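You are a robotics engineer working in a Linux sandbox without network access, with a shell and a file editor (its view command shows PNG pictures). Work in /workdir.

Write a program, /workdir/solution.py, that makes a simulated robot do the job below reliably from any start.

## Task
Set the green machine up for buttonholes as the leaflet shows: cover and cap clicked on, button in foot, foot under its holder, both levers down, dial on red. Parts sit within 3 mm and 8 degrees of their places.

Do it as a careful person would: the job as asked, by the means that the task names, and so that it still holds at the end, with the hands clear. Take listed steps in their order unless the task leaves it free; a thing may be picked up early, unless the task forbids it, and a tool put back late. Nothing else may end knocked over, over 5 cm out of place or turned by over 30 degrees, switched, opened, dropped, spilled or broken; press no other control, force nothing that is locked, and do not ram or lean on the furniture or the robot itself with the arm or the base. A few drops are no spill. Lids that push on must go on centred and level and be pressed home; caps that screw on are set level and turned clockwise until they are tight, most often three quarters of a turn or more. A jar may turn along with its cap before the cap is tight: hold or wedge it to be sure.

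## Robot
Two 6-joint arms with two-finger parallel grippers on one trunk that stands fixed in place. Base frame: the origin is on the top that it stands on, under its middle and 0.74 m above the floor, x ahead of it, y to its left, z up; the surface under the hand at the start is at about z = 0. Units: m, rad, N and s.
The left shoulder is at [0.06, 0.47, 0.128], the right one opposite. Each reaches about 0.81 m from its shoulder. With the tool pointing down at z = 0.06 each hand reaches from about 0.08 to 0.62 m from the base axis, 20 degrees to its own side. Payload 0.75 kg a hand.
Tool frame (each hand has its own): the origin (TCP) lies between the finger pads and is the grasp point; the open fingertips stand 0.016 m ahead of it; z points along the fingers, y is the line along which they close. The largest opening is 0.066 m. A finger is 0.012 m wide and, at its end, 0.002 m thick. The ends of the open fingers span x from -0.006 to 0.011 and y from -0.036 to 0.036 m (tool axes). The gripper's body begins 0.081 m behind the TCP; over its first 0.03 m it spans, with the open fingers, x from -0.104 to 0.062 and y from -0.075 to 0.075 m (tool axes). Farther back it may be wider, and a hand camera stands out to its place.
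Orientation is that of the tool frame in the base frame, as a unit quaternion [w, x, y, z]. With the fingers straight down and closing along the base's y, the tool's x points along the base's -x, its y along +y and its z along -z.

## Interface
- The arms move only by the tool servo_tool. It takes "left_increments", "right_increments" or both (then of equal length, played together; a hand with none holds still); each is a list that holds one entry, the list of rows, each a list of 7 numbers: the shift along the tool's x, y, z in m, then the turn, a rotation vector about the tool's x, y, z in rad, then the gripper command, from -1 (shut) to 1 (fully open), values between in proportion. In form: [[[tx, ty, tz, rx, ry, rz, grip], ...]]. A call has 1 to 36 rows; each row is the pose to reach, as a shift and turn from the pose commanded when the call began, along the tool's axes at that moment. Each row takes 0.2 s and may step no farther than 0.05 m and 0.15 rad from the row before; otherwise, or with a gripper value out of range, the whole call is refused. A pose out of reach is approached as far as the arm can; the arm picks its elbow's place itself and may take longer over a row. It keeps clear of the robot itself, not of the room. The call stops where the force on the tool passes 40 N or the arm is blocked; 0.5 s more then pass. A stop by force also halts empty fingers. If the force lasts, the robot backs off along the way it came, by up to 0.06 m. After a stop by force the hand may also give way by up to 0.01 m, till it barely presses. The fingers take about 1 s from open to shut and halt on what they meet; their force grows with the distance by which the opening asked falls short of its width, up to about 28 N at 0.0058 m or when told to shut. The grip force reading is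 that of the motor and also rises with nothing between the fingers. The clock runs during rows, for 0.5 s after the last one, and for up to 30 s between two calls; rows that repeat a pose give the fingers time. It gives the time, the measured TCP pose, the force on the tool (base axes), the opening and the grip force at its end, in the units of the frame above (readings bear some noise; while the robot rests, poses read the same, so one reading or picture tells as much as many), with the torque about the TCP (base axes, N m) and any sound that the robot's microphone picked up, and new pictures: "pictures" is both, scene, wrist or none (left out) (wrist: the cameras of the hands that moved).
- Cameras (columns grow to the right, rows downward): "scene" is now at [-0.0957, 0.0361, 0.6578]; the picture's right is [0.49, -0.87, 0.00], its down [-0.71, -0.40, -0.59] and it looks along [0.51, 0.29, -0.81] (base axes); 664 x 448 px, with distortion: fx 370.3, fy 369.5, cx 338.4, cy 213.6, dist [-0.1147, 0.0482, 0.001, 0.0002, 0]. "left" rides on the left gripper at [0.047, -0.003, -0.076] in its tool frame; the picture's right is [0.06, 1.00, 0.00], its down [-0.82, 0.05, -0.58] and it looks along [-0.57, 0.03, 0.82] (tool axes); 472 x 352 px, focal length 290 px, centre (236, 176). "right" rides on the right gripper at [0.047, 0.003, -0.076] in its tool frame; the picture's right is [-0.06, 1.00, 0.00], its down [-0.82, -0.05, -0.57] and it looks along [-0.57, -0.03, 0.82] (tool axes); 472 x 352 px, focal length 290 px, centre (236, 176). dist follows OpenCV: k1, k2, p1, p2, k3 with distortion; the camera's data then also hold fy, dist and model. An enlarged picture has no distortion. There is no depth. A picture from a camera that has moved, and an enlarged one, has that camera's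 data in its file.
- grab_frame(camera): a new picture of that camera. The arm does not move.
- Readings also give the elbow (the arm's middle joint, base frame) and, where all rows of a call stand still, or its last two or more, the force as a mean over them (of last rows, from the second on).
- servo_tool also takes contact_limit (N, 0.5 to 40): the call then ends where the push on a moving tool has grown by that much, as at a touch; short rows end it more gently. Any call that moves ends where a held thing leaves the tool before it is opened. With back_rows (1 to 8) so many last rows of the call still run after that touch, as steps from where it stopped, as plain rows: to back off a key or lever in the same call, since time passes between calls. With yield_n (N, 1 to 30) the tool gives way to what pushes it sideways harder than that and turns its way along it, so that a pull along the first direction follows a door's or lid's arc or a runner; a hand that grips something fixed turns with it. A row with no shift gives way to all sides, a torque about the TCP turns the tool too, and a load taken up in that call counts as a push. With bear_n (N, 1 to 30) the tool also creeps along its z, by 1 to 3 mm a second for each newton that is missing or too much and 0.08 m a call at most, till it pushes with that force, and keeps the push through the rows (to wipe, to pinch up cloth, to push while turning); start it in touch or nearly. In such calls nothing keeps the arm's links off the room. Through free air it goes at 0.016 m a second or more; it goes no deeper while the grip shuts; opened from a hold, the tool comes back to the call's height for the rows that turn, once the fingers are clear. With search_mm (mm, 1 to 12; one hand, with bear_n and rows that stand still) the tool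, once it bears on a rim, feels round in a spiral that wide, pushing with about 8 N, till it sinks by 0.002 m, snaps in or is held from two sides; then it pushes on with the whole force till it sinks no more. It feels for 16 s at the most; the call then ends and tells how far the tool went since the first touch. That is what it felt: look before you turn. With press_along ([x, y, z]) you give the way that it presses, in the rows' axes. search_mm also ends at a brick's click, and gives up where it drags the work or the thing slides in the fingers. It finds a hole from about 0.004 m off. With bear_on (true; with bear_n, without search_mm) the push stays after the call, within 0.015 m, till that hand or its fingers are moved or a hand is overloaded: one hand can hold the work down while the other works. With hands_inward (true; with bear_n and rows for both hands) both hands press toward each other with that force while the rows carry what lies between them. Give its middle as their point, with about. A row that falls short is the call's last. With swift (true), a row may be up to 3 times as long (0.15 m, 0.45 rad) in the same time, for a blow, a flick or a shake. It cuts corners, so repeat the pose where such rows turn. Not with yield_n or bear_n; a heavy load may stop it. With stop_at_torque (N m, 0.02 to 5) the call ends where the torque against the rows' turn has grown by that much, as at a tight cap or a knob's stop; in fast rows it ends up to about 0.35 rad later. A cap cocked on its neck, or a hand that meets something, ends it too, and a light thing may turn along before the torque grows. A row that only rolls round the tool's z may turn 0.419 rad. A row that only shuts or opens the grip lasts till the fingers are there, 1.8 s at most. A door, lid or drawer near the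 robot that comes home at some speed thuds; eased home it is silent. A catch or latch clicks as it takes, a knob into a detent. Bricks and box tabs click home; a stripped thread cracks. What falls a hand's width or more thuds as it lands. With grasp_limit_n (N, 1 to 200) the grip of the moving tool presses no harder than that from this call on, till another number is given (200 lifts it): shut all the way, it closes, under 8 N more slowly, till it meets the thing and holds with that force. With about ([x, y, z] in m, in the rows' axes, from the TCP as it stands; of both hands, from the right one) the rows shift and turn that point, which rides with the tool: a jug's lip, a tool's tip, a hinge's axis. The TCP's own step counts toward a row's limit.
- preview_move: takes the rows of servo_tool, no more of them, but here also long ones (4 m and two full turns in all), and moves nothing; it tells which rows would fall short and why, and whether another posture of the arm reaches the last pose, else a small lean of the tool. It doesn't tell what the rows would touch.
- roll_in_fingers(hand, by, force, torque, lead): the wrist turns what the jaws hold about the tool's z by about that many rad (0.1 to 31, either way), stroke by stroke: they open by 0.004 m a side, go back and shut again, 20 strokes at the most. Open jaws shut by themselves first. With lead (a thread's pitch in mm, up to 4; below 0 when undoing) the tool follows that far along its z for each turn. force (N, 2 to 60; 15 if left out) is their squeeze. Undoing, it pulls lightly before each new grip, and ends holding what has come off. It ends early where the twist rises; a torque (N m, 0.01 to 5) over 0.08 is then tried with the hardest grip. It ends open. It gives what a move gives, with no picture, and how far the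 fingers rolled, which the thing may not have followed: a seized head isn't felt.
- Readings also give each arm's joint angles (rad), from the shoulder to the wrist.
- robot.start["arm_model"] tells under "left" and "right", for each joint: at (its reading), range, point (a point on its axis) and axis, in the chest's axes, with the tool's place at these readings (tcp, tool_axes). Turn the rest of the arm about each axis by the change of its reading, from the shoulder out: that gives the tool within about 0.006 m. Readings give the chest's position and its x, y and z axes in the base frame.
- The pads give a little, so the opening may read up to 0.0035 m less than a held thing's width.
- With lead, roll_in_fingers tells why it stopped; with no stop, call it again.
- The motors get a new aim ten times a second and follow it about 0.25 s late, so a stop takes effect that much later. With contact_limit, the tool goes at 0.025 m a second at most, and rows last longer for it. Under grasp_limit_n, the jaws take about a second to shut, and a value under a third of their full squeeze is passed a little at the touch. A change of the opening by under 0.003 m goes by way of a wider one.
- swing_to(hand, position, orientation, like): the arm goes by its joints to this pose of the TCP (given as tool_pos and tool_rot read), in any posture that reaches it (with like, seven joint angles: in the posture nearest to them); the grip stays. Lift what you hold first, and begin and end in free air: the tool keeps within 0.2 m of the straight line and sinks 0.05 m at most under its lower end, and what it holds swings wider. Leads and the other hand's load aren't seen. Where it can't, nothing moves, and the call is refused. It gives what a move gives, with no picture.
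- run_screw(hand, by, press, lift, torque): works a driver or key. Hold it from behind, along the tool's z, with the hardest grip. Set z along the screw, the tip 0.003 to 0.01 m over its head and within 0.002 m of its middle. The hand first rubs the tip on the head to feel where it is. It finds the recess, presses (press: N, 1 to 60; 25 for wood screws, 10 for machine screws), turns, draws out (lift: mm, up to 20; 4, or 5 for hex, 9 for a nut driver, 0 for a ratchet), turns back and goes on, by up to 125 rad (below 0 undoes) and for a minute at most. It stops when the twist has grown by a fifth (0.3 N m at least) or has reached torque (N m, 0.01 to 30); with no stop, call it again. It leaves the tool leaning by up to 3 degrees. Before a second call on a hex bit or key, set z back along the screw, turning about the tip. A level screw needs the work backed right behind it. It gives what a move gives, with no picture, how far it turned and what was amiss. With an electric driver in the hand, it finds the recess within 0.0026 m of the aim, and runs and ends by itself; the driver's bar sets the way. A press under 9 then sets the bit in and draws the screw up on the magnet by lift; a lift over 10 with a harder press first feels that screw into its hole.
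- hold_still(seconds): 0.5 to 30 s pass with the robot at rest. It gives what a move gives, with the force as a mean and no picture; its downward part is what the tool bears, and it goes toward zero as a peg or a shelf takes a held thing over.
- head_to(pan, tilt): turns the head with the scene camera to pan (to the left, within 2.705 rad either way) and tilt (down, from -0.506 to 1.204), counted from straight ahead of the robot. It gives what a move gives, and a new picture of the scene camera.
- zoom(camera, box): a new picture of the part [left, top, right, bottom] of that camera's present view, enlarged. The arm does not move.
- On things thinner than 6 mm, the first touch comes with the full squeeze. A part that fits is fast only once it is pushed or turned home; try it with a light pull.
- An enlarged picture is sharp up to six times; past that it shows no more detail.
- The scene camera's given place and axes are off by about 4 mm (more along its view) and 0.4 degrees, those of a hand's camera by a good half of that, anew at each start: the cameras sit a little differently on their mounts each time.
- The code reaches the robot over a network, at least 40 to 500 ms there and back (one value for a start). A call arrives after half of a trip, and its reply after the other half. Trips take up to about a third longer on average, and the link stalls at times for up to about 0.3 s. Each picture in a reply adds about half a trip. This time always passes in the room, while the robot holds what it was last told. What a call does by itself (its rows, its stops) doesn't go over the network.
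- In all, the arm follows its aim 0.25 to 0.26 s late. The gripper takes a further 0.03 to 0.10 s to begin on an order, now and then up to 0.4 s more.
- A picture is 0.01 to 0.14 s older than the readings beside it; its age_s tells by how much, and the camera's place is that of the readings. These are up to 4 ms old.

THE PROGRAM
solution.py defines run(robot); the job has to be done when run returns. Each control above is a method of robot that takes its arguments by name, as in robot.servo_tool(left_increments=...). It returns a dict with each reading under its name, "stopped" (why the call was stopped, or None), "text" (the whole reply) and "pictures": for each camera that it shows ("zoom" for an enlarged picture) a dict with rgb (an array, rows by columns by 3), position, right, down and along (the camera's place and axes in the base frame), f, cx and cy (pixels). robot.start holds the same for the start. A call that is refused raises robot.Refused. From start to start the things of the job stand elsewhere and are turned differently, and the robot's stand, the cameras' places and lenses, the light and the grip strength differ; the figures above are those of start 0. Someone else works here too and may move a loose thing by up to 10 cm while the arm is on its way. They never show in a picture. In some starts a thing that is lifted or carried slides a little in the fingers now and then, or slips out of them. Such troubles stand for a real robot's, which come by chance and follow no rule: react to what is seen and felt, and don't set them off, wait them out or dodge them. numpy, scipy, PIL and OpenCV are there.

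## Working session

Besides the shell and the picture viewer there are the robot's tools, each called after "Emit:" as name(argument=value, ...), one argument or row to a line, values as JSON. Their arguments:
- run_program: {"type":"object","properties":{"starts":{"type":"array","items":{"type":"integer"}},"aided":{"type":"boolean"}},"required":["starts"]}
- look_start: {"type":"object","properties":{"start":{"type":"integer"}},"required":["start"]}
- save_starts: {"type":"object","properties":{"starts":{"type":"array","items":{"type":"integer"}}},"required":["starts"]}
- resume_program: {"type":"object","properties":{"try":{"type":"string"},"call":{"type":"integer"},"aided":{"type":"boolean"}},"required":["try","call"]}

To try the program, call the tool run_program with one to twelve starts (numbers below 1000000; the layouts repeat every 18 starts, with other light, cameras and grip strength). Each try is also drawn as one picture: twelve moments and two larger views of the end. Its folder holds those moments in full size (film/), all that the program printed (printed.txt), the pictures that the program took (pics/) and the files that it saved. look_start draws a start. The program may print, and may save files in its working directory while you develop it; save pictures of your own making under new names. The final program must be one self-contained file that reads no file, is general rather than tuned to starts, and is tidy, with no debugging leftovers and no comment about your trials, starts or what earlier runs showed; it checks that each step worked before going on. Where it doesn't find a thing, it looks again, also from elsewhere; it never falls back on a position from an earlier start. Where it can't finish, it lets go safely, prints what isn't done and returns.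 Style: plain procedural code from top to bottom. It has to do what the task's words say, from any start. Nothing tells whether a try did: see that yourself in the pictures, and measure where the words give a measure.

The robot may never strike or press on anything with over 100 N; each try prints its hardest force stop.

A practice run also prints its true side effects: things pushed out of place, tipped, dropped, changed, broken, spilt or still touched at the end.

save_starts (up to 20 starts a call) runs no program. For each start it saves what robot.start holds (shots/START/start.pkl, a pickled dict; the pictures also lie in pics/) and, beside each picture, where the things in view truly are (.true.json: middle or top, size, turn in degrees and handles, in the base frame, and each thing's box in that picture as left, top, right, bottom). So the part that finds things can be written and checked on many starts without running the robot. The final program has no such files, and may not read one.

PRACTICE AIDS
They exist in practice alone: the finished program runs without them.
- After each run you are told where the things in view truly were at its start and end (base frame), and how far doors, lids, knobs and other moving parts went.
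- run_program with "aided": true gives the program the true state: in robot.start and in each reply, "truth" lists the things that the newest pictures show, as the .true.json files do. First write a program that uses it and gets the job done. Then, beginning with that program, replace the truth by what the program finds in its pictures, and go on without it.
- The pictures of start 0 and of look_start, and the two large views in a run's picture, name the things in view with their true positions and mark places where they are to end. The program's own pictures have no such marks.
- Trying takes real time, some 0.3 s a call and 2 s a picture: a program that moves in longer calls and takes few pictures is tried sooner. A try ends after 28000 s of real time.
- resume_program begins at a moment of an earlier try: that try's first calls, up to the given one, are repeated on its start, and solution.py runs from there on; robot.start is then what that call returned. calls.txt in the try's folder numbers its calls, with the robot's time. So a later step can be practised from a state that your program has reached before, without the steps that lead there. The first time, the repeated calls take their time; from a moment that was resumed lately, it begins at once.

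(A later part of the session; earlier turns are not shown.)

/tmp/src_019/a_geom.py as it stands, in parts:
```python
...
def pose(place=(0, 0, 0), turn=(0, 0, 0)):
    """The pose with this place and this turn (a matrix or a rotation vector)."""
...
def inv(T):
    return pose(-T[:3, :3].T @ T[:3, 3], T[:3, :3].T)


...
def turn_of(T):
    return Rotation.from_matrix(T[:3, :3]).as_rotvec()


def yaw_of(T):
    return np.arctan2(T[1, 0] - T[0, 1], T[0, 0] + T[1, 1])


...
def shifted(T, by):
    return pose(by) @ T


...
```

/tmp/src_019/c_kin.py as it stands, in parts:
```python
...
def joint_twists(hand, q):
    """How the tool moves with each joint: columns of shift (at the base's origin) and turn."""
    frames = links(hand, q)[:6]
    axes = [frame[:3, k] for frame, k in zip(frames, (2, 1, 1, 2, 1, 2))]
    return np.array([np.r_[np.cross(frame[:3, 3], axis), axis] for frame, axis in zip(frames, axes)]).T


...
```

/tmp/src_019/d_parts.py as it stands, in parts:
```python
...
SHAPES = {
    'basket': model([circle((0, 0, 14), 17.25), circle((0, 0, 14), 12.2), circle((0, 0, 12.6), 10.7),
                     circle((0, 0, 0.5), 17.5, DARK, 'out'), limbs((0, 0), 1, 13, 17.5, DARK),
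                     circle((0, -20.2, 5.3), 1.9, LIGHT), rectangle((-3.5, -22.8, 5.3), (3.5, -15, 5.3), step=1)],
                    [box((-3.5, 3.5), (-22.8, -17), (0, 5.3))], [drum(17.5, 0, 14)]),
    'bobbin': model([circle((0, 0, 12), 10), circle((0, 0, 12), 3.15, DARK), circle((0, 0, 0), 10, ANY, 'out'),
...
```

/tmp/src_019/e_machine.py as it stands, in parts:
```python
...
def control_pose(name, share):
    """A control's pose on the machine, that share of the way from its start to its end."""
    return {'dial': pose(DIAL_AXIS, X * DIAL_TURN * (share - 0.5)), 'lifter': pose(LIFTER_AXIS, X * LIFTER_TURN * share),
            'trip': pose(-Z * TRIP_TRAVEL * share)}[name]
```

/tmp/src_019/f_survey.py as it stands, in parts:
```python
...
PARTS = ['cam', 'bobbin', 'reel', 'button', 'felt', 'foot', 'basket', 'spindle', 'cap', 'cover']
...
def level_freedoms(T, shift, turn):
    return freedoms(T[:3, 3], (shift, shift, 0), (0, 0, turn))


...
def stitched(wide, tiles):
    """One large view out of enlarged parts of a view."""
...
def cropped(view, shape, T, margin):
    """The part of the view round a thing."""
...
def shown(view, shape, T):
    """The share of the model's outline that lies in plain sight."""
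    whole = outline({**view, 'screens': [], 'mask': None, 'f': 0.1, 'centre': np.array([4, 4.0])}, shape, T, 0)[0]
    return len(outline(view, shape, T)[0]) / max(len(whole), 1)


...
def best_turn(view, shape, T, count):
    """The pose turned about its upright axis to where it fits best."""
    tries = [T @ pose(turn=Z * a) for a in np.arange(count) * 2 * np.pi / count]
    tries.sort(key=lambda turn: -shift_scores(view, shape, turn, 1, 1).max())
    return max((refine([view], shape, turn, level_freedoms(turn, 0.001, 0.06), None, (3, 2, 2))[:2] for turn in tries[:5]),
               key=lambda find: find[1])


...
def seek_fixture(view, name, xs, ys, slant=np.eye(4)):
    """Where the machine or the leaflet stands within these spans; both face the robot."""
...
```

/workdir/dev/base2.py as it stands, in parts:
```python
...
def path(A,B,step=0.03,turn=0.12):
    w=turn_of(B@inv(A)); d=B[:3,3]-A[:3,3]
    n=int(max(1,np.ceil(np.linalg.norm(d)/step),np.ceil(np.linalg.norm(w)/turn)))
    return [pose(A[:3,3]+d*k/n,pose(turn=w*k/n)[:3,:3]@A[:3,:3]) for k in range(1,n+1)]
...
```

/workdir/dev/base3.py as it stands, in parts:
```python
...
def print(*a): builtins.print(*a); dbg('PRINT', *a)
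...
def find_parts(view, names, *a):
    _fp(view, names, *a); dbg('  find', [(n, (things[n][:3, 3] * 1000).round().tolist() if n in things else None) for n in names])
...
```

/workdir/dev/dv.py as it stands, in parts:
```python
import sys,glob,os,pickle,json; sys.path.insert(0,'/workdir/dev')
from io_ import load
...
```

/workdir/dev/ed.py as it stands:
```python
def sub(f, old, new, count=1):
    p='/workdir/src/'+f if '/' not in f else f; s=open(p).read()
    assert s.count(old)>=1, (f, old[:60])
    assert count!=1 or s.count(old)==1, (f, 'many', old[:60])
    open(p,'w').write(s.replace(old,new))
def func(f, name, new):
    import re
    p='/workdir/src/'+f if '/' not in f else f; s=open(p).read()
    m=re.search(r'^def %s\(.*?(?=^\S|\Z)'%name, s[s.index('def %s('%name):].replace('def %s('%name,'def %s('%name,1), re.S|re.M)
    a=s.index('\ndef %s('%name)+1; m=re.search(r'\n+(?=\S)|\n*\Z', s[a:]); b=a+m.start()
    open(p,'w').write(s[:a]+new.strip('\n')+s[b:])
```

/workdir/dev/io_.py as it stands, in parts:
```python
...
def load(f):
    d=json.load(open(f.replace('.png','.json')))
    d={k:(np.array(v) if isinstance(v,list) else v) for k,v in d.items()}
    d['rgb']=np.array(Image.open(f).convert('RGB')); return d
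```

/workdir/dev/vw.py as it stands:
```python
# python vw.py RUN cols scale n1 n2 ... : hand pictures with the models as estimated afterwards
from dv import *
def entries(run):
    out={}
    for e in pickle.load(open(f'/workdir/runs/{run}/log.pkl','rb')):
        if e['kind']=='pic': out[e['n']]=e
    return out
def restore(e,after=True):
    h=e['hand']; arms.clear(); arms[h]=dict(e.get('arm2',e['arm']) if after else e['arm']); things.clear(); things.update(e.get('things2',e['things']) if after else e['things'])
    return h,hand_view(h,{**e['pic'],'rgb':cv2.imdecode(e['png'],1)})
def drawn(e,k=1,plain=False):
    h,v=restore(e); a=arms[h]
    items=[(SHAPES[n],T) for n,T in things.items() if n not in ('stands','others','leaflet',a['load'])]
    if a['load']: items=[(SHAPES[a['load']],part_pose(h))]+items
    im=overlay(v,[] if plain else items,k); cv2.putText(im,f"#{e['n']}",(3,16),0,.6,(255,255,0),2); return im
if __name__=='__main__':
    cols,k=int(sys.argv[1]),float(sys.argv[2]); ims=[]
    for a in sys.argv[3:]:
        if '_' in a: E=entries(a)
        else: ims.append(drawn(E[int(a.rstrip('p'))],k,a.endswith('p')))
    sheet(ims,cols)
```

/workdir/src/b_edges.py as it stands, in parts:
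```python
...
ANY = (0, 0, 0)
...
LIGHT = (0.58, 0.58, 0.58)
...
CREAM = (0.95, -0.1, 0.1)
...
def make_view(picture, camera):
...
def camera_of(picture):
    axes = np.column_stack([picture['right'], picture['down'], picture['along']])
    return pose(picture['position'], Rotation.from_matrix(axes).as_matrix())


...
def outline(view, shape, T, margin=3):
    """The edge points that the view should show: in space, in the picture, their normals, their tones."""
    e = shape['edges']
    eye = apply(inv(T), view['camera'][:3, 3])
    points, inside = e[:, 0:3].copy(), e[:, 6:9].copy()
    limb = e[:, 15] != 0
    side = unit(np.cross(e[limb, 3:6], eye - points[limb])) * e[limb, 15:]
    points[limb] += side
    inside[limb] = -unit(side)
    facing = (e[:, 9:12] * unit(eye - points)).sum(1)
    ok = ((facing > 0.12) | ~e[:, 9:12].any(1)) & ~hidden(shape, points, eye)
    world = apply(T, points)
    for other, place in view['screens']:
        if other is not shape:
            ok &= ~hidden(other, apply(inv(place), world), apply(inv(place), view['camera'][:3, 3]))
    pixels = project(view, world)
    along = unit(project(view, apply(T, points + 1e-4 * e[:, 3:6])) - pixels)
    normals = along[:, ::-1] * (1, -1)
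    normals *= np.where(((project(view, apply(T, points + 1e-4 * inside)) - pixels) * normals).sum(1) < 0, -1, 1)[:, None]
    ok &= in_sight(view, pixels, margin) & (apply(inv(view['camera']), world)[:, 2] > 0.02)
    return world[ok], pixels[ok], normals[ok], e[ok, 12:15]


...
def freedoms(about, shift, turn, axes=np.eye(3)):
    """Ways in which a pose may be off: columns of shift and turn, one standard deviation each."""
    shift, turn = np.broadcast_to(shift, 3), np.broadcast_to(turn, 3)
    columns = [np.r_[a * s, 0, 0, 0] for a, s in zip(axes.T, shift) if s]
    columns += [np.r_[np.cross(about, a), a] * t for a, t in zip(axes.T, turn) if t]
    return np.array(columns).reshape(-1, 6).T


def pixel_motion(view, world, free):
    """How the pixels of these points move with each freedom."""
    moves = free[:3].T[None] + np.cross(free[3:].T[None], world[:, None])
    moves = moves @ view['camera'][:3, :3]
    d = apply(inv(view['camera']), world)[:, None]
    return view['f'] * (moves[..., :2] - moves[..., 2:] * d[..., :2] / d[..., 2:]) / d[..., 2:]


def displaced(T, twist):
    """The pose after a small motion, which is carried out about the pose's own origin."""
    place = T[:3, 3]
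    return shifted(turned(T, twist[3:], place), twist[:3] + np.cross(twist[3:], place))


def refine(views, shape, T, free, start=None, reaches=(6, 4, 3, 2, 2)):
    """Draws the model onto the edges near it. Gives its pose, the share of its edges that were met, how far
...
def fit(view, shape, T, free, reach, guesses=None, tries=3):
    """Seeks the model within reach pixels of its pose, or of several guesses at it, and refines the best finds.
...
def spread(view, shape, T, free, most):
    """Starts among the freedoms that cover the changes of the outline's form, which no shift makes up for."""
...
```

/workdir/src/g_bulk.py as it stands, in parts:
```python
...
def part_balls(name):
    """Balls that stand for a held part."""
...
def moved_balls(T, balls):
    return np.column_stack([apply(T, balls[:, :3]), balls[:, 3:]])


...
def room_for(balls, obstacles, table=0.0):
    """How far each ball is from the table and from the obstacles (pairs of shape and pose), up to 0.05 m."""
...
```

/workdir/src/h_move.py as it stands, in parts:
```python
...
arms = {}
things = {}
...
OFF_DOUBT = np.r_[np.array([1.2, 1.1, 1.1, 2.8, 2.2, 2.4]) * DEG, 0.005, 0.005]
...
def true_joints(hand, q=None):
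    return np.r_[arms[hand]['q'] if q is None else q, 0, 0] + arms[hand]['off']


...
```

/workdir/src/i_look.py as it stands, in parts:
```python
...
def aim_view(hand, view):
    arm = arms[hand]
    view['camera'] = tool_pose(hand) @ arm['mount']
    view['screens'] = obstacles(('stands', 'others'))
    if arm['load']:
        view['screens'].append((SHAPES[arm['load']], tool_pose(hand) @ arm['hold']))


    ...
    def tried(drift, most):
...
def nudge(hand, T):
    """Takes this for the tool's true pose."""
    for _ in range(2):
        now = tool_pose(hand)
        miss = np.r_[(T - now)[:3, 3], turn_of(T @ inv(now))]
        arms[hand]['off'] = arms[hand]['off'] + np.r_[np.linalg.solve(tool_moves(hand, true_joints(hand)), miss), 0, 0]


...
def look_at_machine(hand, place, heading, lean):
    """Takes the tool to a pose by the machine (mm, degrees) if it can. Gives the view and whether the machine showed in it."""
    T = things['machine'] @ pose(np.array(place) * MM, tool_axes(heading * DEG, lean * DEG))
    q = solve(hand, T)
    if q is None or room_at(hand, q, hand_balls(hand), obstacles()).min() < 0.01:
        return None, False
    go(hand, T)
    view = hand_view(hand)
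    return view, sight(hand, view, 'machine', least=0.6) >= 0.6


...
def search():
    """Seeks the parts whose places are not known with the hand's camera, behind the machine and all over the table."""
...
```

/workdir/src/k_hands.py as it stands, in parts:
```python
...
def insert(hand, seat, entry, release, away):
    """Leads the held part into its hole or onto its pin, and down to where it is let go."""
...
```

```bash
cd /workdir; for p in basket bobbin cover cam spindle felt reel cap foot; do echo "== $p"; for s in 0 5 9 14 15 16; do awk -v p="== $p" 'index($0,p)==1{f=1;next} /^==/{f=0} f' runs/021_start$s/detail.txt | awk '/took/{o=""} /over|down|stirred|release|seat|heard/{sub(/^ +/,""); gsub(/tilt [0-9.]+/,""); gsub(/seat \[.*truth/,"T"); gsub(/ +/," "); o=o" "$0} END{print o}' | cut -c1-290; done; done
```

```text
== basket
 over [ 0.3 -1.1 5.4]  down [-0.2 -0.2 -0.8]  release [-0.2 -0.2 -0.8]  #9 seat basket met 0.80 [-0.5 -0.2 -0.7] [ 0.1 0.5 -0.4] T [296. 34.6] z55 yaw-1 tilt0
 over [ 0.1 -0.2 6.7]  down [ 0.5 0.1 -0.9]  release [ 0.5 0.1 -0.9]  #24 seat basket met 0.83 [ 0.3 0.1 -0.5] [-0. 0.3 0.2] T [356.7 71.6] z55 yaw0 tilt0
 over [-0.3 -0.2 6.9]  down [0. 0. 0.1]  release [0. 0. 0.1]  #11 seat basket met 0.81 [-0. 0.5 -0.6] [ 0.2 0.5 -3. ] T [299.3 34.2] z55 yaw-4 tilt0
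 over [ 0.5 -0.5 8.1]  down [ 0.8 -1.5 1.7]  release [ 0.8 -1.5 1.7]  #14 seat basket met 0.75 [ 0.1 0.5 -0.9] [-0.4 0.3 -1. ] T [302.1 32.8] z55 yaw-2 tilt0
 over [-0.2 1. 10.1]  down [-0.7 0.9 1.1]  release [-0.7 0.9 1.1]  #10 seat basket met 0.82 [-0.2 -0. -0.8] [-0.1 0.4 -0.7] T [306.5 28.4] z55 yaw-2 tilt0
 over [-0.1 -0.6 6.4]  down [-0.7 0.3 -1. ]  release [-0.7 0.3 -1. ]  #14 seat basket met 0.79 [-0.4 -0.2 -1. ] [-0.1 0.5 0.2] T [362. 28.9] z55 yaw-1 tilt0
== bobbin
 over [ 0.1 -0.7 20.5]  down [0.4 0.6 4.9]  release [ 0.8 -1. 5. ]  #15 seat bobbin met 0.91 [-0.1 0.8 0.3] [-0.2 -0.1 -0.2] T [297. 37.6] z57 yaw103 tilt0
 over [ 0.4 -0.4 15.9]  down [-0.6 0.8 5.4]  release [ 0.5 -0.6 5.2]  #30 seat bobbin met 0.80 [0.4 0.4 0.5] [-0.3 0.1 0.4] T [356.7 74.6] z57 yaw44 tilt0
 over [ 0.4 -0.4 16.5]  down [-0.1 1. 5.5]  release [ 0.6 -0.5 4.3]  #17 seat bobbin met 0.87 [ 0.7 -0.5 0.5] [-0. 0.3 0.1] T [299.3 37.2] z57 yaw91 tilt0
 over [-2.5 -1.4 11.7]  down [-2.2 -2.2 10.5]  stirred [0.2 0.1 4.3]  release [ 0.2 -0.7 4.5]  #20 seat bobbin met 0.64 [-0.5 -0.9 0.2] [ 0. -0.1 0.6] T [302.1 33.8] z57 yaw77 tilt0
 over [ 0. -0.1 15.8]  down [-0.6 0.7 6.3]  release [ 0.4 -1.2 4.7]  #16 seat bobbin met 0.98 [0.2 0.2 0. ] [-0. 0.1 1.4] T [306.5 31.4] z57 yaw-121 tilt0
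 over [ 0.2 -0.4 14.7]  down [-1. 0.9 5.8]  release [ 0.9 -0.9 4. ]  #20 seat bobbin met 0.87 [0. 1.1 0.5] [-0.4 0.1 -0.2] T [361. 30.9] z57 yaw-1 tilt0
== cover
 took cover ('left', True) lean -35 over [ 0.1 -0.3 4.3]  down [-0.2 0.5 0. ]  release [-0.2 0.5 0. ]  #26 seat cover met 0.92 [-0.1 -0.1 0.2] [ 0.1 -0.2 -0.1] T [297. 37.6] z71 yaw0 tilt0 ! 285.9 heard: snap
 took cover ('left', True) lean -35 over [-0.2 -0.7 4. ]  down [ 0.3 0.2 -0. ]  release [ 0.3 0.2 -0. ]  #41 seat cover met 0.86 [ 0.1 -0.2 0.1] [ 0.2 -0.2 -0.2] T [356.7 74.6] z71 yaw0 tilt0 ! 391.4 heard: snap
 took cover ('left', True) lean -35 over [-0.6 -1.5 7. ]  down [-0.1 -0.2 0.3]  release [-0.1 -0.2 0.3]  #28 seat cover met 0.93 [ 0. -0.2 0.1] [0.2 0. 0.1] T [299.3 37.2] z71 yaw0 tilt0 ! 293.9 heard: snap
 took cover ('left', True) lean -35 over [ 0.1 -0.4 8.6]  down [ 0.5 -0. -0.1]  release [ 0.5 -0. -0.1]  #31 seat cover met 0.92 [ 0.1 -0.1 0.1] [ 0.2 0.2 -0. ] T [302.1 35.8] z71 yaw0 tilt0 ! 358.4 heard: snap
 took cover ('left', True) lean -35 over [-0.3 -0.1 3.3]  down [ 0.2 -0.4 -0.4]  release [ 0.2 -0.4 -0.4]  #27 seat cover met 0.83 [-0.1 -0.1 0.4] [ 0.1 0. -0.1] T [306.5 31.4] z71 yaw0 tilt0 ! 279.7 heard: snap
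 took cover ('left', True) lean -35 over [ 0.3 -0.1 3.8]  down [ 0.2 0.3 -0.2]  release [ 0.2 0.3 -0.2]  #26 seat cover met 0.85 [-0.1 0. 0.4] [ 0.1 -0.2 -0.2] T [362. 31.9] z71 yaw0 tilt0 ! 267.8 heard: snap
== cam
 over [-0. 0.9 18. ]  down [-0.6 -0.8 0.6]  release [ 0.1 -0.7 1.1]  #32 seat cam met 0.81 [ 0.1 -0.4 0.3] [-0.1 0.2 0.3] T [342. -59.4] z237 yaw0 tilt0
 over [-0.3 -0.4 13.9]  down [ 0.3 -1.5 9.6]  stirred [-1. -0. 4.3]  release [-0.8 0.1 1.9]  #52 seat cam met 0.85 [-1. 0. -0.3] [-0.2 0.2 1. ] T [401.7 -21.4] z237 yaw1 tilt0
 over [-0.1 0.7 12.8]  down [ 2.8 -0. 10.3]  stirred [0.7 0.4 9.8]  over [-1.5 0.5 17.4]  down [ 1.3 -1.4 10.1]  stirred [0.2 0.3 4.9]  release [0.2 0.1 1. ]  #35 seat cam met 0.84 [-0.6 -0. -0.2] [-0.2 0.4 -0.4] T [344.3 -58.8] z237 yaw-1 tilt0
 over [-0.5 0.2 13.1]  down [ 0.5 -2.8 10. ]  stirred [-0.5 -0.1 5.3]  release [ 0.1 -0.7 -0.1]  #42 seat cam met 0.76 [ 0.3 -0.2 -0.1] [-0.2 0. 0.4] T [347.1 -61.2] z237 yaw0 tilt0
 over [-0. 0.2 13.8]  down [-0. -1. 5.2]  release [-0.7 -0. 1.2]  #34 seat cam met 0.75 [-0.5 0.2 0.5] [-0. 0.1 0.4] T [351.5 -64.6] z237 yaw0 tilt0
 over [-0.6 1.5 11.7]  down [1.1 0.4 7.8]  stirred [0.6 0.1 8.1]  over [ 0.1 -0.8 13.1]  down [ 1. -1.9 1.2]  release [ 0.2 -1.3 1.4]  #33 seat cam met 0.34 [-1. -0.1 -0.3] [ 0.3 -0.1 -0.1] T [413. -75.1] z233 yaw-3 tilt22
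== spindle
 over [-1.8 -2. 15.3]  down [-0. 0.7 7.9]  release [-0.5 -0.1 0. ]  #43 seat spindle met 0.87 [-0.1 0.2 0.3] [ 0.1 -0.1 -0. ] T [ 344. -153.4] z224 yaw15 tilt0
 over [-0.1 0.6 18.7]  down [ 2.3 0.7 10.5]  stirred [ 1. -0.1 4.2]  release [ 1.3 -0. -0.6]  #63 seat spindle met 0.76 [-0.5 -1.1 -0.1] [-0.2 0. -0. ] T [ 403.7 -115.4] z224 yaw-160 tilt0
 over [-0.2 0.1 16.5]  down [ 1.4 1.2 11.4]  stirred [0.9 0.5 4.7]  release [1. 0.6 1. ]  #41 seat spindle met 0.64 [-0.3 0.5 0.5] [-0.1 0.2 0. ] T [ 346.3 -152.8] z224 yaw4 tilt0
 over [-1. -1.1 17. ]  down [ 1.5 2.3 12.4]  stirred [-0.2 -0.4 6.9]  release [0.5 0.1 0.3]  #53 seat spindle met 0.83 [ 0.3 -0.3 0.5] [0.3 0.3 0.1] T [ 349.1 -154.2] z224 yaw-150 tilt0
 over [-1.1 -0.6 15.5]  down [1. 0.4 6.8]  release [ 0.8 0. -0. ]  #45 seat spindle met 0.83 [ 0.1 -0.7 -0.3] [-0. -0.3 0. ] T [ 353.5 -159.6] z224 yaw32 tilt0
 over [-0.8 -0.8 14.3]  down [-0.6 -0.6 10.2]  stirred [-0.1 0.1 6.3]  release [0.2 0.2 0.5]  #44 seat spindle met 0.78 [-0.3 0. 0. ] [-0. -0.3 0.1] T [ 409. -159.1] z224 yaw-84 tilt0
== felt
 over [ 0.3 -1. 73.2]  down [ 2.8 1. 63.6]  release [1.2 1. 0.5]  #54 seat felt met 0.79 [-1.7 -0.1 -1. ] [ 0. -0.3 0. ] T [ 345. -152.4] z246 yaw-139 tilt0
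 over [-1.3 -1.8 70.9]  down [ 1.1 1.1 65.7]  release [-0.5 -1. -0.6]  #74 seat felt met 0.76 [ 0.2 0.7 -1. ] [ 0.1 -0.1 -0. ] T [ 402.7 -116.4] z246 yaw129 tilt0
 over [ 0.9 -0.3 66.9]  down [ 1.9 1.6 62.8]  release [ 0.5 -0.3 -2.5]  #52 seat felt met 0.51 [-0.8 0.1 -0.3] [ 0.1 -0.1 -0. ] T [ 346.3 -153.8] z246 yaw-180 tilt0
 over [-0.7 -1.1 73.6]  down [ 1.8 2.7 64.2]  release [ 1. -0.8 -0.3]  #64 seat felt met 0.79 [-0.5 -0.5 -0.8] [0.1 0. 0. ] T [ 350.1 -155.2] z246 yaw109 tilt0
 over [-1.7 -2.1 72.1]  down [ 1.1 0.9 66. ]  release [ 0.6 0.4 -2. ]  #56 seat felt met 0.80 [-1.3 -0.3 -1.1] [ 0. -0.2 -0. ] T [ 354.5 -158.6] z246 yaw-142 tilt0
 over [-1. -1.3 72.8]  down [ 2.9 1.5 65.4]  release [ 0.3 0.3 -1.5]  #55 seat felt met 0.73 [-0.2 -0.7 -1. ] [ 0.2 -0. -0. ] T [ 409. -159.1] z246 yaw134 tilt0
== reel
 over [-0.4 0.3 70.3]  down [ 3. 4.9 58.7]  release [ 0. 1.3 -1.3]  #65 seat reel met 0.75 [-0.2 -0.6 0. ] [ 0.4 -0.2 0. ] T [ 344. -152.4] z250 yaw-19 tilt0
 over [-1.4 -1.4 71.7]  down [ 2.6 2.7 63.6]  stirred [-0.2 0.2 63.9]  over [-1.3 -1.4 72.6]  down [ 1.6 3.6 58. ]  release [-0.7 -0.7 -1.5]  #87 seat reel met 0.71 [-0.2 0.4 -0.1] [-0.5 -0.2 0. ] T [ 402.7 -116.4] z250 yaw-34 tilt0
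 over [-0.7 -0.6 69. ]  down [ 1.1 0.7 59.4]  release [ 0.3 -0.6 -0.9]  #58 seat reel met 0.63 [-0.3 -0.2 0.2] [ 0.2 -0.3 -0. ] T [ 345.3 -153.8] z250 yaw24 tilt0
 over [-1.1 -1.8 70.4]  down [ 3.5 3.7 56.3]  release [-0.1 -0.5 -1.4]  #75 seat reel met 0.75 [ 0.3 0.3 -0.3] [-0.2 0.1 0. ] T [ 349.1 -156.2] z250 yaw120 tilt0
 over [-0.9 -0.4 68.7]  down [ 1. 2.6 61.4]  release [ 0.8 1.7 -1.5]  #67 seat reel met 0.76 [-0.7 -0.4 -1. ] [ 0.2 -0.6 -0. ] T [ 354.5 -158.6] z250 yaw52 tilt0
 over [-2.4 -2.1 67.9]  down [ 3. 2.1 53.4]  release [ 1. 0.5 -1.1]  #61 seat reel met 0.71 [ 0.5 0.2 -0.2] [-0.2 0.3 0. ] T [ 410. -159.1] z250 yaw144 tilt0
== cap
 over [-2.2 -3.1 14.8]  down [ 1.5 -0.1 7.7]  release [-0.4 -2.7 2.7]  #71 seat cap met 0.74 [1.2 0.5 0.5] [ 0.5 -0.3 0.1] T [ 344. -153.4] z305 yaw90 tilt0 ! 776.3 heard: snap
 over [-1.4 -0.3 16.9]  down [3.1 3.1 9.5]  stirred [1.9 0.6 5. ]  release [1.7 1. 1. ]  #100 seat cap met 0.71 [-0.3 -1.3 0.4] [-0.6 0. 0.1] T [ 403.7 -115.4] z305 yaw152 tilt0 ! 1089.9 heard: snap
 over [ 0.1 -0.2 14.8]  down [3.9 3.5 4. ]  release [1. 0. 1.8]  #64 seat cap met 0.67 [0.5 1.7 0.3] [ 0.2 -0.3 0.1] T [ 346.3 -153.8] z305 yaw74 tilt0 ! 731.8 heard: snap
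 over [-0.9 -2.1 14. ]  down [1.7 3.8 4. ]  release [-1. 2.2 1.8]  #96 seat cap met 0.70 [1.4 0.4 0.5] [ 0. -0.5 -0. ] T [ 349.1 -154.2] z305 yaw23 tilt0 ! 1090.2 heard: snap
 over [-1.1 -1.3 14.3]  down [2.2 2.2 5.2]  release [0.6 0.4 1.8]  #73 seat cap met 0.64 [ 0.4 -0.5 0.3] [-0.2 -0.5 0.1] T [ 353.5 -159.6] z305 yaw35 tilt0 ! 735.0 heard: snap
 over [-0.7 -1.2 15. ]  down [2.8 1.8 3.4]  release [-0.7 0.5 2.1]  #73 seat cap met 0.65 [-0.1 -0.6 0.3] [-0.9 0.1 0.1] T [ 409. -158.1] z305 yaw-119 tilt0 ! 816.8 heard: snap
== foot
 over [0.2 0.1 3.1]  down [-0.5 1.3 -1. ]  release [-0.4 -0.1 -2.4]  #84 seat foot met 0.77 [-0.8 0.1 -0.7] [ 0. -0. 0.3] T [370. 39.6] z72 yaw0 tilt0
 over [0.5 0. 4. ]  down [-0.1 0.1 1.9]  release [-0.3 0.2 0.1]  #112 seat foot met 0.72 [-0.8 0.5 -0.7] [ 0. -0.4 -0.1] T [428.7 76.6] z72 yaw0 tilt0
 over [ 0.1 -0.5 3.2]  down [ 0.7 -1. 1.4]  PRINT foot: no room to put the foot down PRINT foot: no room to put the foot down PRINT foot: no room to put the foot down PRINT foot: no room to put the foot down PRINT no room to put the foot down
 over [0.1 0.5 3. ]  down [1.3 1.5 0.9]  release [ 0.3 0.2 -1.9]  #109 seat foot met 0.69 [-0.6 0.2 -0.7] [ 0.1 -0.1 0.9] T [375.1 37.8] z72 yaw1 tilt0
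 over [-0. -0.7 2.7]  down [-0. -2.6 2.4]  release [ 0.1 0.2 -0.3]  #81 seat foot met 0.73 [ 0. 0.3 -0.4] [ 0. -0.1 0.1] T [380.5 33.4] z72 yaw0 tilt0
 over [-0.1 -0.5 4.1]  down [ 0.7 -0.3 2.2]  release [-0.2 -0.1 -1.6]  #87 seat foot met 0.73 [-0.7 0.5 -0.6] [ 0. -0. 0.6] T [435. 33.9] z72 yaw1 tilt0
```

```bash
cd /workdir; grep -n -i -B8 -A12 "slipped" runs/019_start1/detail.txt | cut -c1-220 | head -60; grep -l -i "slip\|left the tool\|leaves" runs/*/detail.txt runs/*/printed.txt; grep -h "MOVED" runs/*/printed.txt | cut -c1-200
```

```text
238-    ! None taken
239-  #74 sight foot 0.74 tool [ 1.1  0.8 -0.6] 0.3 at [148.2  74.9   0. ] -98 truth [148.5  74.3] z0 yaw-99 tilt0
240-    ! None taken
241-  #75 sight foot 0.67 tool [ 0.2 -0.1 -0.8] 0.2 at [147.8  76.5   0. ] -99 truth [148.5  74.3] z0 yaw-99 tilt0
242-    ! None taken
243-  #76 feel 0.74 gap 19.8 d [0.4 0.2 0.3] [-0.1 -0.4 -0. ] at [145.9  78.6  26.4] yaw-99 tilt1.2 truth [145.5  76.3] z25 yaw-99 tilt1
244-  took foot ('left', True) lean -42
245-    ! 830.5 stopped in row 8 (left hand): the held thing left the tool; the commanded pose is now the measured one
246:PRINT foot: the foot slipped out of the fingers
247-  find [('button', [410.0, 268.0, 14.0]), ('foot', [144.0, 76.0, 0.0])]
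248-    ! None taken
249-  #77 sight foot 0.67 tool [ 0.3 -0.  -0.1] 0.1 at [143.3  75.8   0. ] -100 truth [142.5  74.3] z0 yaw-100 tilt0
250-    ! None taken
251-  #78 sight foot 0.73 tool [ 0.1 -0.2 -0.4] 0.1 at [143.   77.2   0. ] -100 truth [142.5  74.3] z0 yaw-100 tilt0
252-    ! None taken
253-  #79 feel 0.72 gap 19.8 d [-0.4  0.1 -0.2] [-0. -0. -0.] at [141.2  77.9  28.8] yaw-100 tilt0.4 truth [140.5  76.3] z28 yaw-100 tilt0
254-  took foot ('left', True) lean -42
255-    ! None taken
256-  #80 feel 0.75 gap 19.8 d [-0.5 -0.  -0.4] [-0.  -0.2  0. ] at [369.8 100.8  80. ] yaw0 tilt0.4 truth [371.5 104.3] z79 yaw0 tilt0
257-  #80 sight machine 0.92 tool [ 0.5  1.9 -0.1] 0.5 
258-    ! None taken
runs/019_start1/detail.txt
runs/019_start1/printed.txt
MOVED cam during basket t=132.2 from [257. 253.   8.] -4.0 to [307. 299.   8.] -1.0 tilt 0
MOVED button during felt t=595.5 from [379. 277.  17.] -87.0 to [385. 276.  17.] -83.0 tilt 0
MOVED reel during basket t=101.8 from [244. 326.  27.] 147.0 to [321. 371.  27.] 146.0 tilt 0
```

```bash
cd /workdir; python - <<'E'
import re,glob,numpy as np
for f in sorted(glob.glob('runs/0[12]*/detail.txt')):
    step=None
    for l in open(f):
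        if l.startswith('=='): step=l.split()[1]
        m=re.search(r'#(\d+) feel ([\d.]+) gap ([\d.]+) d \[(.*?)\] \[(.*?)\]',l)
        if m:
            d=np.array(m[4].split(),float); r=np.array(m[5].split(),float)
            if np.linalg.norm(d)>1.8 or np.linalg.norm(r)>2.5 or float(m[2])<0.55: print(f[5:-11],step,l.strip()[:170])
E
```

```text
019_start0 cover #20 feel 0.84 gap 26.9 d [ 1.4 -0.4  0. ] [ 0.1  5.8 -0.1] at [159.9 146.7  30.1] yaw90 tilt5.5 truth [159.  147.7] z27 yaw90 tilt4
019_start1 cover #26 feel 0.75 gap 27.0 d [-1.7  0.2  1.2] [-0.1 -1.9  0. ] at [272.1  35.3  90.4] yaw-0 tilt2.0 truth [272.5  35.3] z89 yaw0 tilt4
019_start3 spindle #53 feel 0.51 gap 24.8 d [-0.6 -0.7 -0. ] [ 0.4 -0.7  0. ] at [192.  -27.8  31.7] yaw-0 tilt1.0 truth [190.9 -29.6] z32 yaw99 tilt0
019_start3 spindle #54 feel 0.46 gap 24.8 d [0.9 0.2 0.4] [0.1 0.4 0. ] at [ 309.5 -173.8  255. ] yaw104 tilt0.2 truth [ 309.9 -175.6] z255 yaw-157 tilt0
019_start3 spindle #55 feel 0.46 gap 24.8 d [0.  0.1 0.1] [-0.1 -0.  -0. ] at [ 343.4 -156.3  237.5] yaw105 tilt0.6 truth [ 344.9 -156.6] z238 yaw-157 tilt0
019_start3 felt #61 feel 0.70 gap 26.7 d [1.7 0.1 1.1] [-0.   0.3 -0. ] at [373.5 337.8  44.7] yaw-0 tilt0.4 truth [371.9 338.4] z45 yaw10 tilt1
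021_start14 foot #106 feel 0.74 gap 19.8 d [-1.4  0.3  4.5] [-0.3 -1.1  0.2] at [375.7  35.4  72.2] yaw-0 tilt1.2 truth [375.1  36.8] z73 yaw0 tilt3
021_start15 bobbin #13 feel 0.78 gap 18.9 d [1.  0.  0.5] [-1.5  0.1  2. ] at [177.8 271.8  30.8] yaw114 tilt0.9 truth [177.5 271.4] z31 yaw-69 tilt1
021_start15 cap #72 feel 0.54 gap 14.3 d [-0.1 -0.1  0.2] [ 0. -0.  0.] at [ 349.2 -157.8  317.8] yaw-29 tilt0.2 truth [ 350.5 -157.6] z318 yaw36 tilt0
021_start16 spindle #41 feel 0.37 gap 24.5 d [0. 0. 0.] [0. 0. 0.] at [133.  -28.4  33.9] yaw90 tilt0.5 truth [134.  -29.1] z34 yaw156 tilt1
021_start16 foot #83 feel 0.67 gap 19.7 d [1.  0.3 2.1] [-0.2  1.1  0.1] at [436.3  32.8  74. ] yaw-1 tilt1.1 truth [436.   33.9] z71 yaw0 tilt2
021_start16 button #92 feel 0.53 gap 18.4 d [-0.5  0.3 -0. ] [ 0.1 -0.  -0.1] at [440.  253.7  45.3] yaw0 tilt0.8 truth [439.  252.9] z45 yaw0 tilt1
021_start5 spindle #61 feel 0.50 gap 24.4 d [-0.1 -0.1  0. ] [0.1 0.  0. ] at [ 366.  -137.   258.2] yaw166 tilt0.2 truth [ 364.7 -138.4] z258 yaw-160 tilt1
021_start5 spindle #62 feel 0.54 gap 24.4 d [-0.1  0.5 -0.4] [0.3 0.  0. ] at [ 402.7 -118.1  241.4] yaw165 tilt0.4 truth [ 401.7 -118.4] z242 yaw-160 tilt1
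021_start5 felt #66 feel 0.51 gap 26.6 d [-0.2 -0.   0.4] [0.  0.1 0. ] at [396.9 404.6  43.7] yaw0 tilt0.1 truth [398.7 403.6] z44 yaw-9 tilt0
021_start5 felt #71 feel 0.70 gap 26.6 d [ 1.9 -0.3  0.4] [0.  0.2 0. ] at [191.5 -35.1  25.6] yaw0 tilt0.8 truth [189.7 -34.4] z26 yaw-22 tilt3
021_start5 foot #110 feel 0.73 gap 19.9 d [-1.4  0.1  3.8] [ 0.1 -1.7 -0. ] at [430.2  73.7  71. ] yaw0 tilt2.0 truth [430.7  74.6] z71 yaw0 tilt1
021_start5 button #117 feel 0.45 gap 18.5 d [-0.3 -0.1  0.2] [-0. -0.  0.] at [390.8 340.6  47.7] yaw79 tilt0.3 truth [392.7 340.6] z49 yaw-10 tilt0
021_start9 spindle #39 feel 0.54 gap 24.5 d [ 0.  -0.1 -0.3] [-0.1 -0.1 -0. ] at [ 306.3 -169.8  259.5] yaw-60 tilt0.3 truth [ 305.3 -170.8] z257 yaw5 tilt0
021_start9 foot #75 feel 0.65 gap 19.8 d [-34.3  -0.1  14.9] [ -0.2 -39.2   0.6] at [357.2  36.4  39.8] yaw-0 tilt38.9 truth [373.3  38.2] z72 yaw0 tilt0
```

```bash
cd /workdir/dev; cp -r ../src /tmp/src_021; cat > /tmp/e1.py <<'E'
import sys; sys.path.insert(0,'/workdir/dev')
from ed import *
func('i_look.py','sight','''
def sight(hand, view, name, own=np.zeros((6, 0)), least=0.5, turns=0, starts=40):
    """Fits a thing that may be off by its own freedoms, and turned any way if turns are to be tried.
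    If it shows, both its pose and the arm's true angles are put right. Gives how well it fits."""
    arm, shape, T = arms[hand], SHAPES[name], things[name]
    middle = outline(view, shape, T)[0]
    if len(middle) < 24:
        return 0.0
    drift = 0.04 + 0.12 * min(np.abs(arm['q'] - arm['seen_at']).max(), 1.0)
    root = np.linalg.cholesky(arm['doubt'] + np.diag((OFF_DOUBT * drift) ** 2))
    free = np.hstack([-np.hstack([joint_twists(hand, true_joints(hand)), np.eye(6)[:, :2]]) @ root, own])
    reach = np.clip(3 * np.linalg.norm(pixel_motion(view, middle.mean(0, keepdims=True), free)[0], 2), 10, 110)
    found, met, x, doubt = fit(view, shape, T, free, reach, spread(view, shape, T, free, starts), 4 + starts // 30)
    if turns and met > 0.2:
        T = T @ pose(turn=Z * yaw_of(inv(found) @ best_turn(view, shape, found, turns)[0]))
        found, met, x, doubt = refine([view], shape, T, free, x)
    if met >= least:
        arm.update(off=arm['off'] + root @ x[:8], doubt=root @ doubt[:8, :8] @ root.T, seen_at=arm['q'])
        things[name] = displaced(T, own @ x[8:])
        nudge(hand, things[name] @ inv(found) @ view['camera'] @ inv(arm['mount']))
        aim_view(hand, view)
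    return met
''')
sub('i_look.py',"sight(hand, view, 'machine', least=0.6) >= 0.6","sight(hand, view, 'machine', least=0.58, starts=180) >= 0.58")
E
python /tmp/e1.py
cat > ev2.py <<'E'
from vw import *
import re
M0=SHAPES['machine']; L0=SHAPES['lifter']
def rc(hand,view,name):
    view['screens'] = [(shape, T) for shape, T in view['screens'] if shape is not SHAPES[name] and shape is not L0]
    out=[]
    for share in np.linspace(0, 1, 21):
        T = things['machine'] @ control_pose(name, share)
        way = things['machine'] @ control_pose(name, share + 0.025) @ inv(T)
        free = np.column_stack([np.r_[way[:3, 3], turn_of(way)], freedoms(T[:3, 3], 0.0007, 0)])
        _, met, x, _ = refine([view], SHAPES[name], T, free, None, (4, 3, 2))
        out.append((met, share + 0.025 * x[0]))
    b=max(out); o=max(m for m,s in out if abs(s-b[1])>.2)
    return f'{b[1]:5.2f} met {b[0]:.2f}/{o:.2f}'
for run in sys.argv[1:]:
    E=entries(run)
    for l in open(f'/workdir/runs/{run}/detail.txt'):
        m=re.match(r'\s+#(\d+) control (\w+) \S+ truth (.*)',l)
        if m:
            e=E[int(m[1])]; SHAPES['machine']={**M0,'edges':e['machine']}
            h,v=restore(e,False); sm=sight(h,v,'machine'); o=[]
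            for tone in ((CREAM,ANY,LIGHT) if m[2]=='lifter' else (0,)):
                if tone: ed=L0['edges'].copy(); ed[:,12:15]=tone; SHAPES['lifter']={**L0,'edges':ed}
                o.append(rc(h,v,m[2]))
            SHAPES['lifter']=L0
            print(run[-7:],m[1],m[2],m[3],f'{sm:.2f}',' | '.join(o),flush=True)
E
(python ev2.py 021_start0 021_start5 021_start15 > /tmp/a.txt &  python ev2.py 021_start14 021_start16 020_start0 020_start5 > /tmp/b.txt; wait); cat /tmp/a.txt /tmp/b.txt
```

```text
_start0 85 lifter 0.0 0.83 -0.01 met 0.34/0.06 |  0.03 met 0.63/0.19 | -0.01 met 0.37/0.11
_start0 86 lifter 55.0 0.76  1.00 met 0.70/0.10 |  1.00 met 0.77/0.21 |  1.00 met 0.77/0.17
_start0 98 trip 0.0 0.50  0.14 met 0.57/0.19
_start0 99 trip 0.036 0.67  1.00 met 0.75/0.56
_start0 100 dial -60.0 0.94 -0.01 met 0.62/0.18
_start0 101 dial 59.9 0.66  1.01 met 0.70/0.17
_start5 113 lifter 0.0 0.87  0.00 met 0.29/0.08 |  0.00 met 0.60/0.18 |  0.00 met 0.31/0.19
_start5 114 lifter 55.0 0.68  1.01 met 0.56/0.15 |  1.01 met 0.65/0.29 |  1.01 met 0.63/0.21
_start5 123 trip 0.0 0.49  0.05 met 0.78/0.53
_start5 124 trip 0.036 0.65  1.00 met 0.81/0.56
_start5 125 dial -60.0 0.89 -0.00 met 0.62/0.20
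_start5 126 dial 60.0 0.58  1.01 met 0.65/0.18
start15 82 lifter 0.0 0.76  0.00 met 0.31/0.08 | -0.00 met 0.74/0.21 | -0.00 met 0.42/0.14
start15 83 lifter 55.0 0.69  1.00 met 0.58/0.16 |  1.00 met 0.84/0.33 |  1.00 met 0.70/0.21
start15 93 trip 0.0 0.63  0.15 met 0.67/0.28
start15 94 trip 0.036 0.69  0.99 met 0.75/0.57
start15 95 dial -60.0 0.93 -0.00 met 0.63/0.17
start15 96 dial 60.0 0.63  1.01 met 0.69/0.21
start14 110 lifter 0.0 0.96  0.01 met 0.58/0.19 |  0.01 met 0.79/0.27 |  0.01 met 0.58/0.22
start14 111 lifter 55.0 0.61  0.75 met 0.13/0.12 |  0.21 met 0.46/0.24 |  0.85 met 0.24/0.20
start14 112 lifter 55.0 0.60  1.00 met 0.45/0.15 |  1.01 met 0.56/0.45 |  1.00 met 0.49/0.29
start14 113 lifter 55.0 0.67  0.97 met 0.43/0.18 |  1.01 met 0.71/0.41 |  0.96 met 0.46/0.29
start14 114 lifter 55.0 0.69  0.96 met 0.44/0.18 |  0.97 met 0.72/0.27 |  0.96 met 0.45/0.29
start14 115 lifter 55.0 0.67  0.96 met 0.38/0.14 |  1.01 met 0.70/0.40 |  0.96 met 0.39/0.20
start14 116 lifter 55.0 0.58  0.99 met 0.40/0.17 |  1.01 met 0.68/0.40 |  0.99 met 0.43/0.22
start14 117 lifter 55.0 0.69  0.97 met 0.45/0.19 |  0.97 met 0.73/0.39 |  0.97 met 0.48/0.26
start14 129 trip 0.0 0.54  0.05 met 0.63/0.32
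start14 130 trip 0.036 0.66  1.00 met 0.72/0.47
start14 131 dial -60.0 0.38  0.00 met 0.18/0.15
start14 132 dial 52.0 0.54  0.94 met 0.74/0.16
start14 133 dial 52.0 0.58  0.94 met 0.71/0.19
start14 134 dial 60.0 0.60  0.99 met 0.67/0.23
start16 88 lifter 0.0 0.75 -0.01 met 0.42/0.07 |  0.00 met 0.56/0.18 | -0.02 met 0.46/0.16
start16 89 lifter 55.0 0.69  1.00 met 0.76/0.15 |  1.00 met 0.81/0.33 |  1.00 met 0.82/0.20
start16 98 trip 0.0 0.51  0.05 met 0.72/0.46
start16 99 trip 0.036 0.65  1.00 met 0.72/0.50
start16 100 dial -60.0 0.92 -0.01 met 0.60/0.22
start16 101 dial 60.0 0.63  1.01 met 0.67/0.16Traceback (most recent call last):
  File "/workdir/dev/ev2.py", line 16, in <module>
    E=entries(run)
  File "/workdir/dev/vw.py", line 5, in entries
    for e in pickle.load(open(f'/workdir/runs/{run}/log.pkl','rb')):
                         ~~~~^^^^^^^^^^^^^^^^^^^^^^^^^^^^^^^^^^^^^
FileNotFoundError: [Errno 2] No such file or directory: '/workdir/runs/020_start0/log.pkl'
```

```bash
cd /workdir/dev; cat > ev3.py <<'E'
# local fit of the parts in the scene view: true place against empty places
from tiles import *
import inspect
for s in map(int,sys.argv[1:]):
    e=pickle.load(open(f'/workdir/runs/009_start{s}/log.pkl','rb'))[0]
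    vs=[make_view(p,camera_of(p)) for p in e['pics']]; view=stitched(vs[0],vs[1:])
    things.clear(); things['machine']=seek_fixture(vs[0],'machine',(0.2,0.46),(-0.1,0.21))[0]
    find_parts(view,PARTS); out=[]; rng=np.random.default_rng(0)
    for n in PARTS:
        if n not in things: continue
        def met(T):
            part={**cropped(view,SHAPES[n],T,30),'screens':[(SHAPES[o],P) for o,P in things.items() if o!=n]}
            return fit(part,SHAPES[n],T,level_freedoms(T,0.004,0.03),12,tries=2)[1]
        fs=[]
        while len(fs)<8:
            T=shifted(things[n],np.r_[rng.uniform(-.1,.1,2),0])
            if room_for(moved_balls(T,part_balls(n)),[(SHAPES[o],P) for o,P in things.items()],-1).min()>.005 and shown(view,SHAPES[n],T)>.9: fs.append(met(T))
        out.append(f'{n} {met(shifted(things[n],(.002,-.002,0))):.2f}/{max(fs):.2f}')
    print(s,' '.join(out),flush=True)
E
sed -i 's/ok = ((facing > 0.12)/ok = ((facing > 0.22)/' ../src/b_edges.py
(python ev3.py 0 1 2 3 5 > /tmp/a.txt &  python ev3.py 6 7 8 12 17 > /tmp/b.txt; wait); cat /tmp/a.txt /tmp/b.txt
```

```text
0 cam 0.75/0.16 bobbin 0.84/0.21 reel 0.67/0.16 button 0.66/0.20 felt 0.65/0.36 foot 0.82/0.23 basket 0.80/0.19 spindle 0.79/0.32 cap 0.71/0.25 cover 0.76/0.25
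1 cam 0.78/0.12 bobbin 0.84/0.13 reel 0.59/0.21 button 0.68/0.24 felt 0.63/0.41 foot 0.84/0.21 basket 0.68/0.22 spindle 0.78/0.29 cap 0.68/0.20 cover 0.75/0.37
2 cam 0.65/0.16 bobbin 0.80/0.14 reel 0.63/0.18 button 0.66/0.26 felt 0.64/0.28 foot 0.82/0.25 basket 0.76/0.11 spindle 0.83/0.44 cap 0.68/0.19 cover 0.69/0.10
3 cam 0.71/0.13 bobbin 0.82/0.09 reel 0.66/0.20 button 0.69/0.25 felt 0.70/0.50 foot 0.83/0.15 basket 0.78/0.23 spindle 0.89/0.31 cap 0.75/0.27 cover 0.87/0.22
5 cam 0.71/0.34 bobbin 0.79/0.11 reel 0.65/0.21 button 0.61/0.17 felt 0.73/0.28 foot 0.80/0.22 basket 0.74/0.23 spindle 0.82/0.33 cap 0.75/0.35 cover 0.72/0.14
6 cam 0.76/0.17 bobbin 0.79/0.31 reel 0.62/0.18 button 0.63/0.23 felt 0.67/0.36 foot 0.81/0.32 basket 0.73/0.26 spindle 0.80/0.26 cap 0.73/0.24 cover 0.83/0.23
7 cam 0.75/0.28 bobbin 0.87/0.16 reel 0.59/0.19 button 0.65/0.24 felt 0.67/0.38 foot 0.79/0.30 basket 0.78/0.32 spindle 0.77/0.44 cap 0.75/0.50 cover 0.90/0.33
8 cam 0.70/0.21 bobbin 0.83/0.31 reel 0.62/0.28 button 0.62/0.28 felt 0.87/0.41 foot 0.86/0.21 basket 0.74/0.33 spindle 0.87/0.31 cap 0.71/0.40 cover 0.86/0.67
12 cam 0.72/0.18 bobbin 0.84/0.13 reel 0.64/0.22 button 0.63/0.32 felt 0.70/0.35 foot 0.84/0.22 basket 0.80/0.37 spindle 0.86/0.28 cap 0.75/0.18 cover 0.76/0.15
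17 cam 0.62/0.17 bobbin 0.83/0.23 reel 0.66/0.12 button 0.64/0.26 felt 0.68/0.27 foot 0.79/0.24 basket 0.71/0.35 spindle 0.88/0.18 cap 0.71/0.24 cover 0.81/0.24
```

```bash
cd /workdir; awk '/== button/,/== dial/' runs/021_start15/detail.txt | tail -14 | cut -c1-200; grep -h -A6 '== trip' runs/021_start{0,5,14}/detail.txt | grep -c click; cd dev; python vw.py 2 1.6 021_start15 92p 93p 021_start5 122p 123p
```

```text
  #90 sight foot 0.81 tool [ 0.1  0.1 -0.4] 0.1 at [378.9  31.8  72.4] 0 truth [378.5  33.4] z72 yaw1 tilt0
  #91 feel 0.81 gap 18.2 d [-0.   0.   0.1] [ 0. -0. -0.] at [428.3  31.9  77.1] yaw-139 tilt0.6 truth [428.5  31.4] z80 yaw-139 tilt0
  #91 sight machine 0.75 tool [-0.2 -0.1  0.2] 0.0 
  #91 sight foot 0.81 tool [ 0.   0.  -0.2] 0.0 at [378.8  31.8  72.4] 1 truth [378.5  33.4] z72 yaw1 tilt0
  release [-0.  -0.6  1.8] tilt 0.6
  #92 sight machine 0.78 tool [ 0.2  0.  -0. ] 0.1 
  #92 sight foot 0.80 tool [-0.2 -0.6  0.1] 0.1 at [378.4  35.3  72.4] 7 truth [378.5  37.4] z72 yaw7 tilt0
  #92 seat button met 0.72 [ 0.9  3.3 -0. ] [-0.1  0.1  0.6] seat [427.5  41.4  75.3] truth [430.5  38.4] z74 yaw-133 tilt13
== trip call 453
  #93 sight machine 0.63 tool [ 0.3 -0.1 -0.3] 0.1 
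  #93 control trip 0.144 truth 0.0
  #94 sight machine 0.69 tool [ 0.1 -0.3  0.8] 0.2 
  #94 control trip 0.951 truth 0.036
== dial call 461
0
```

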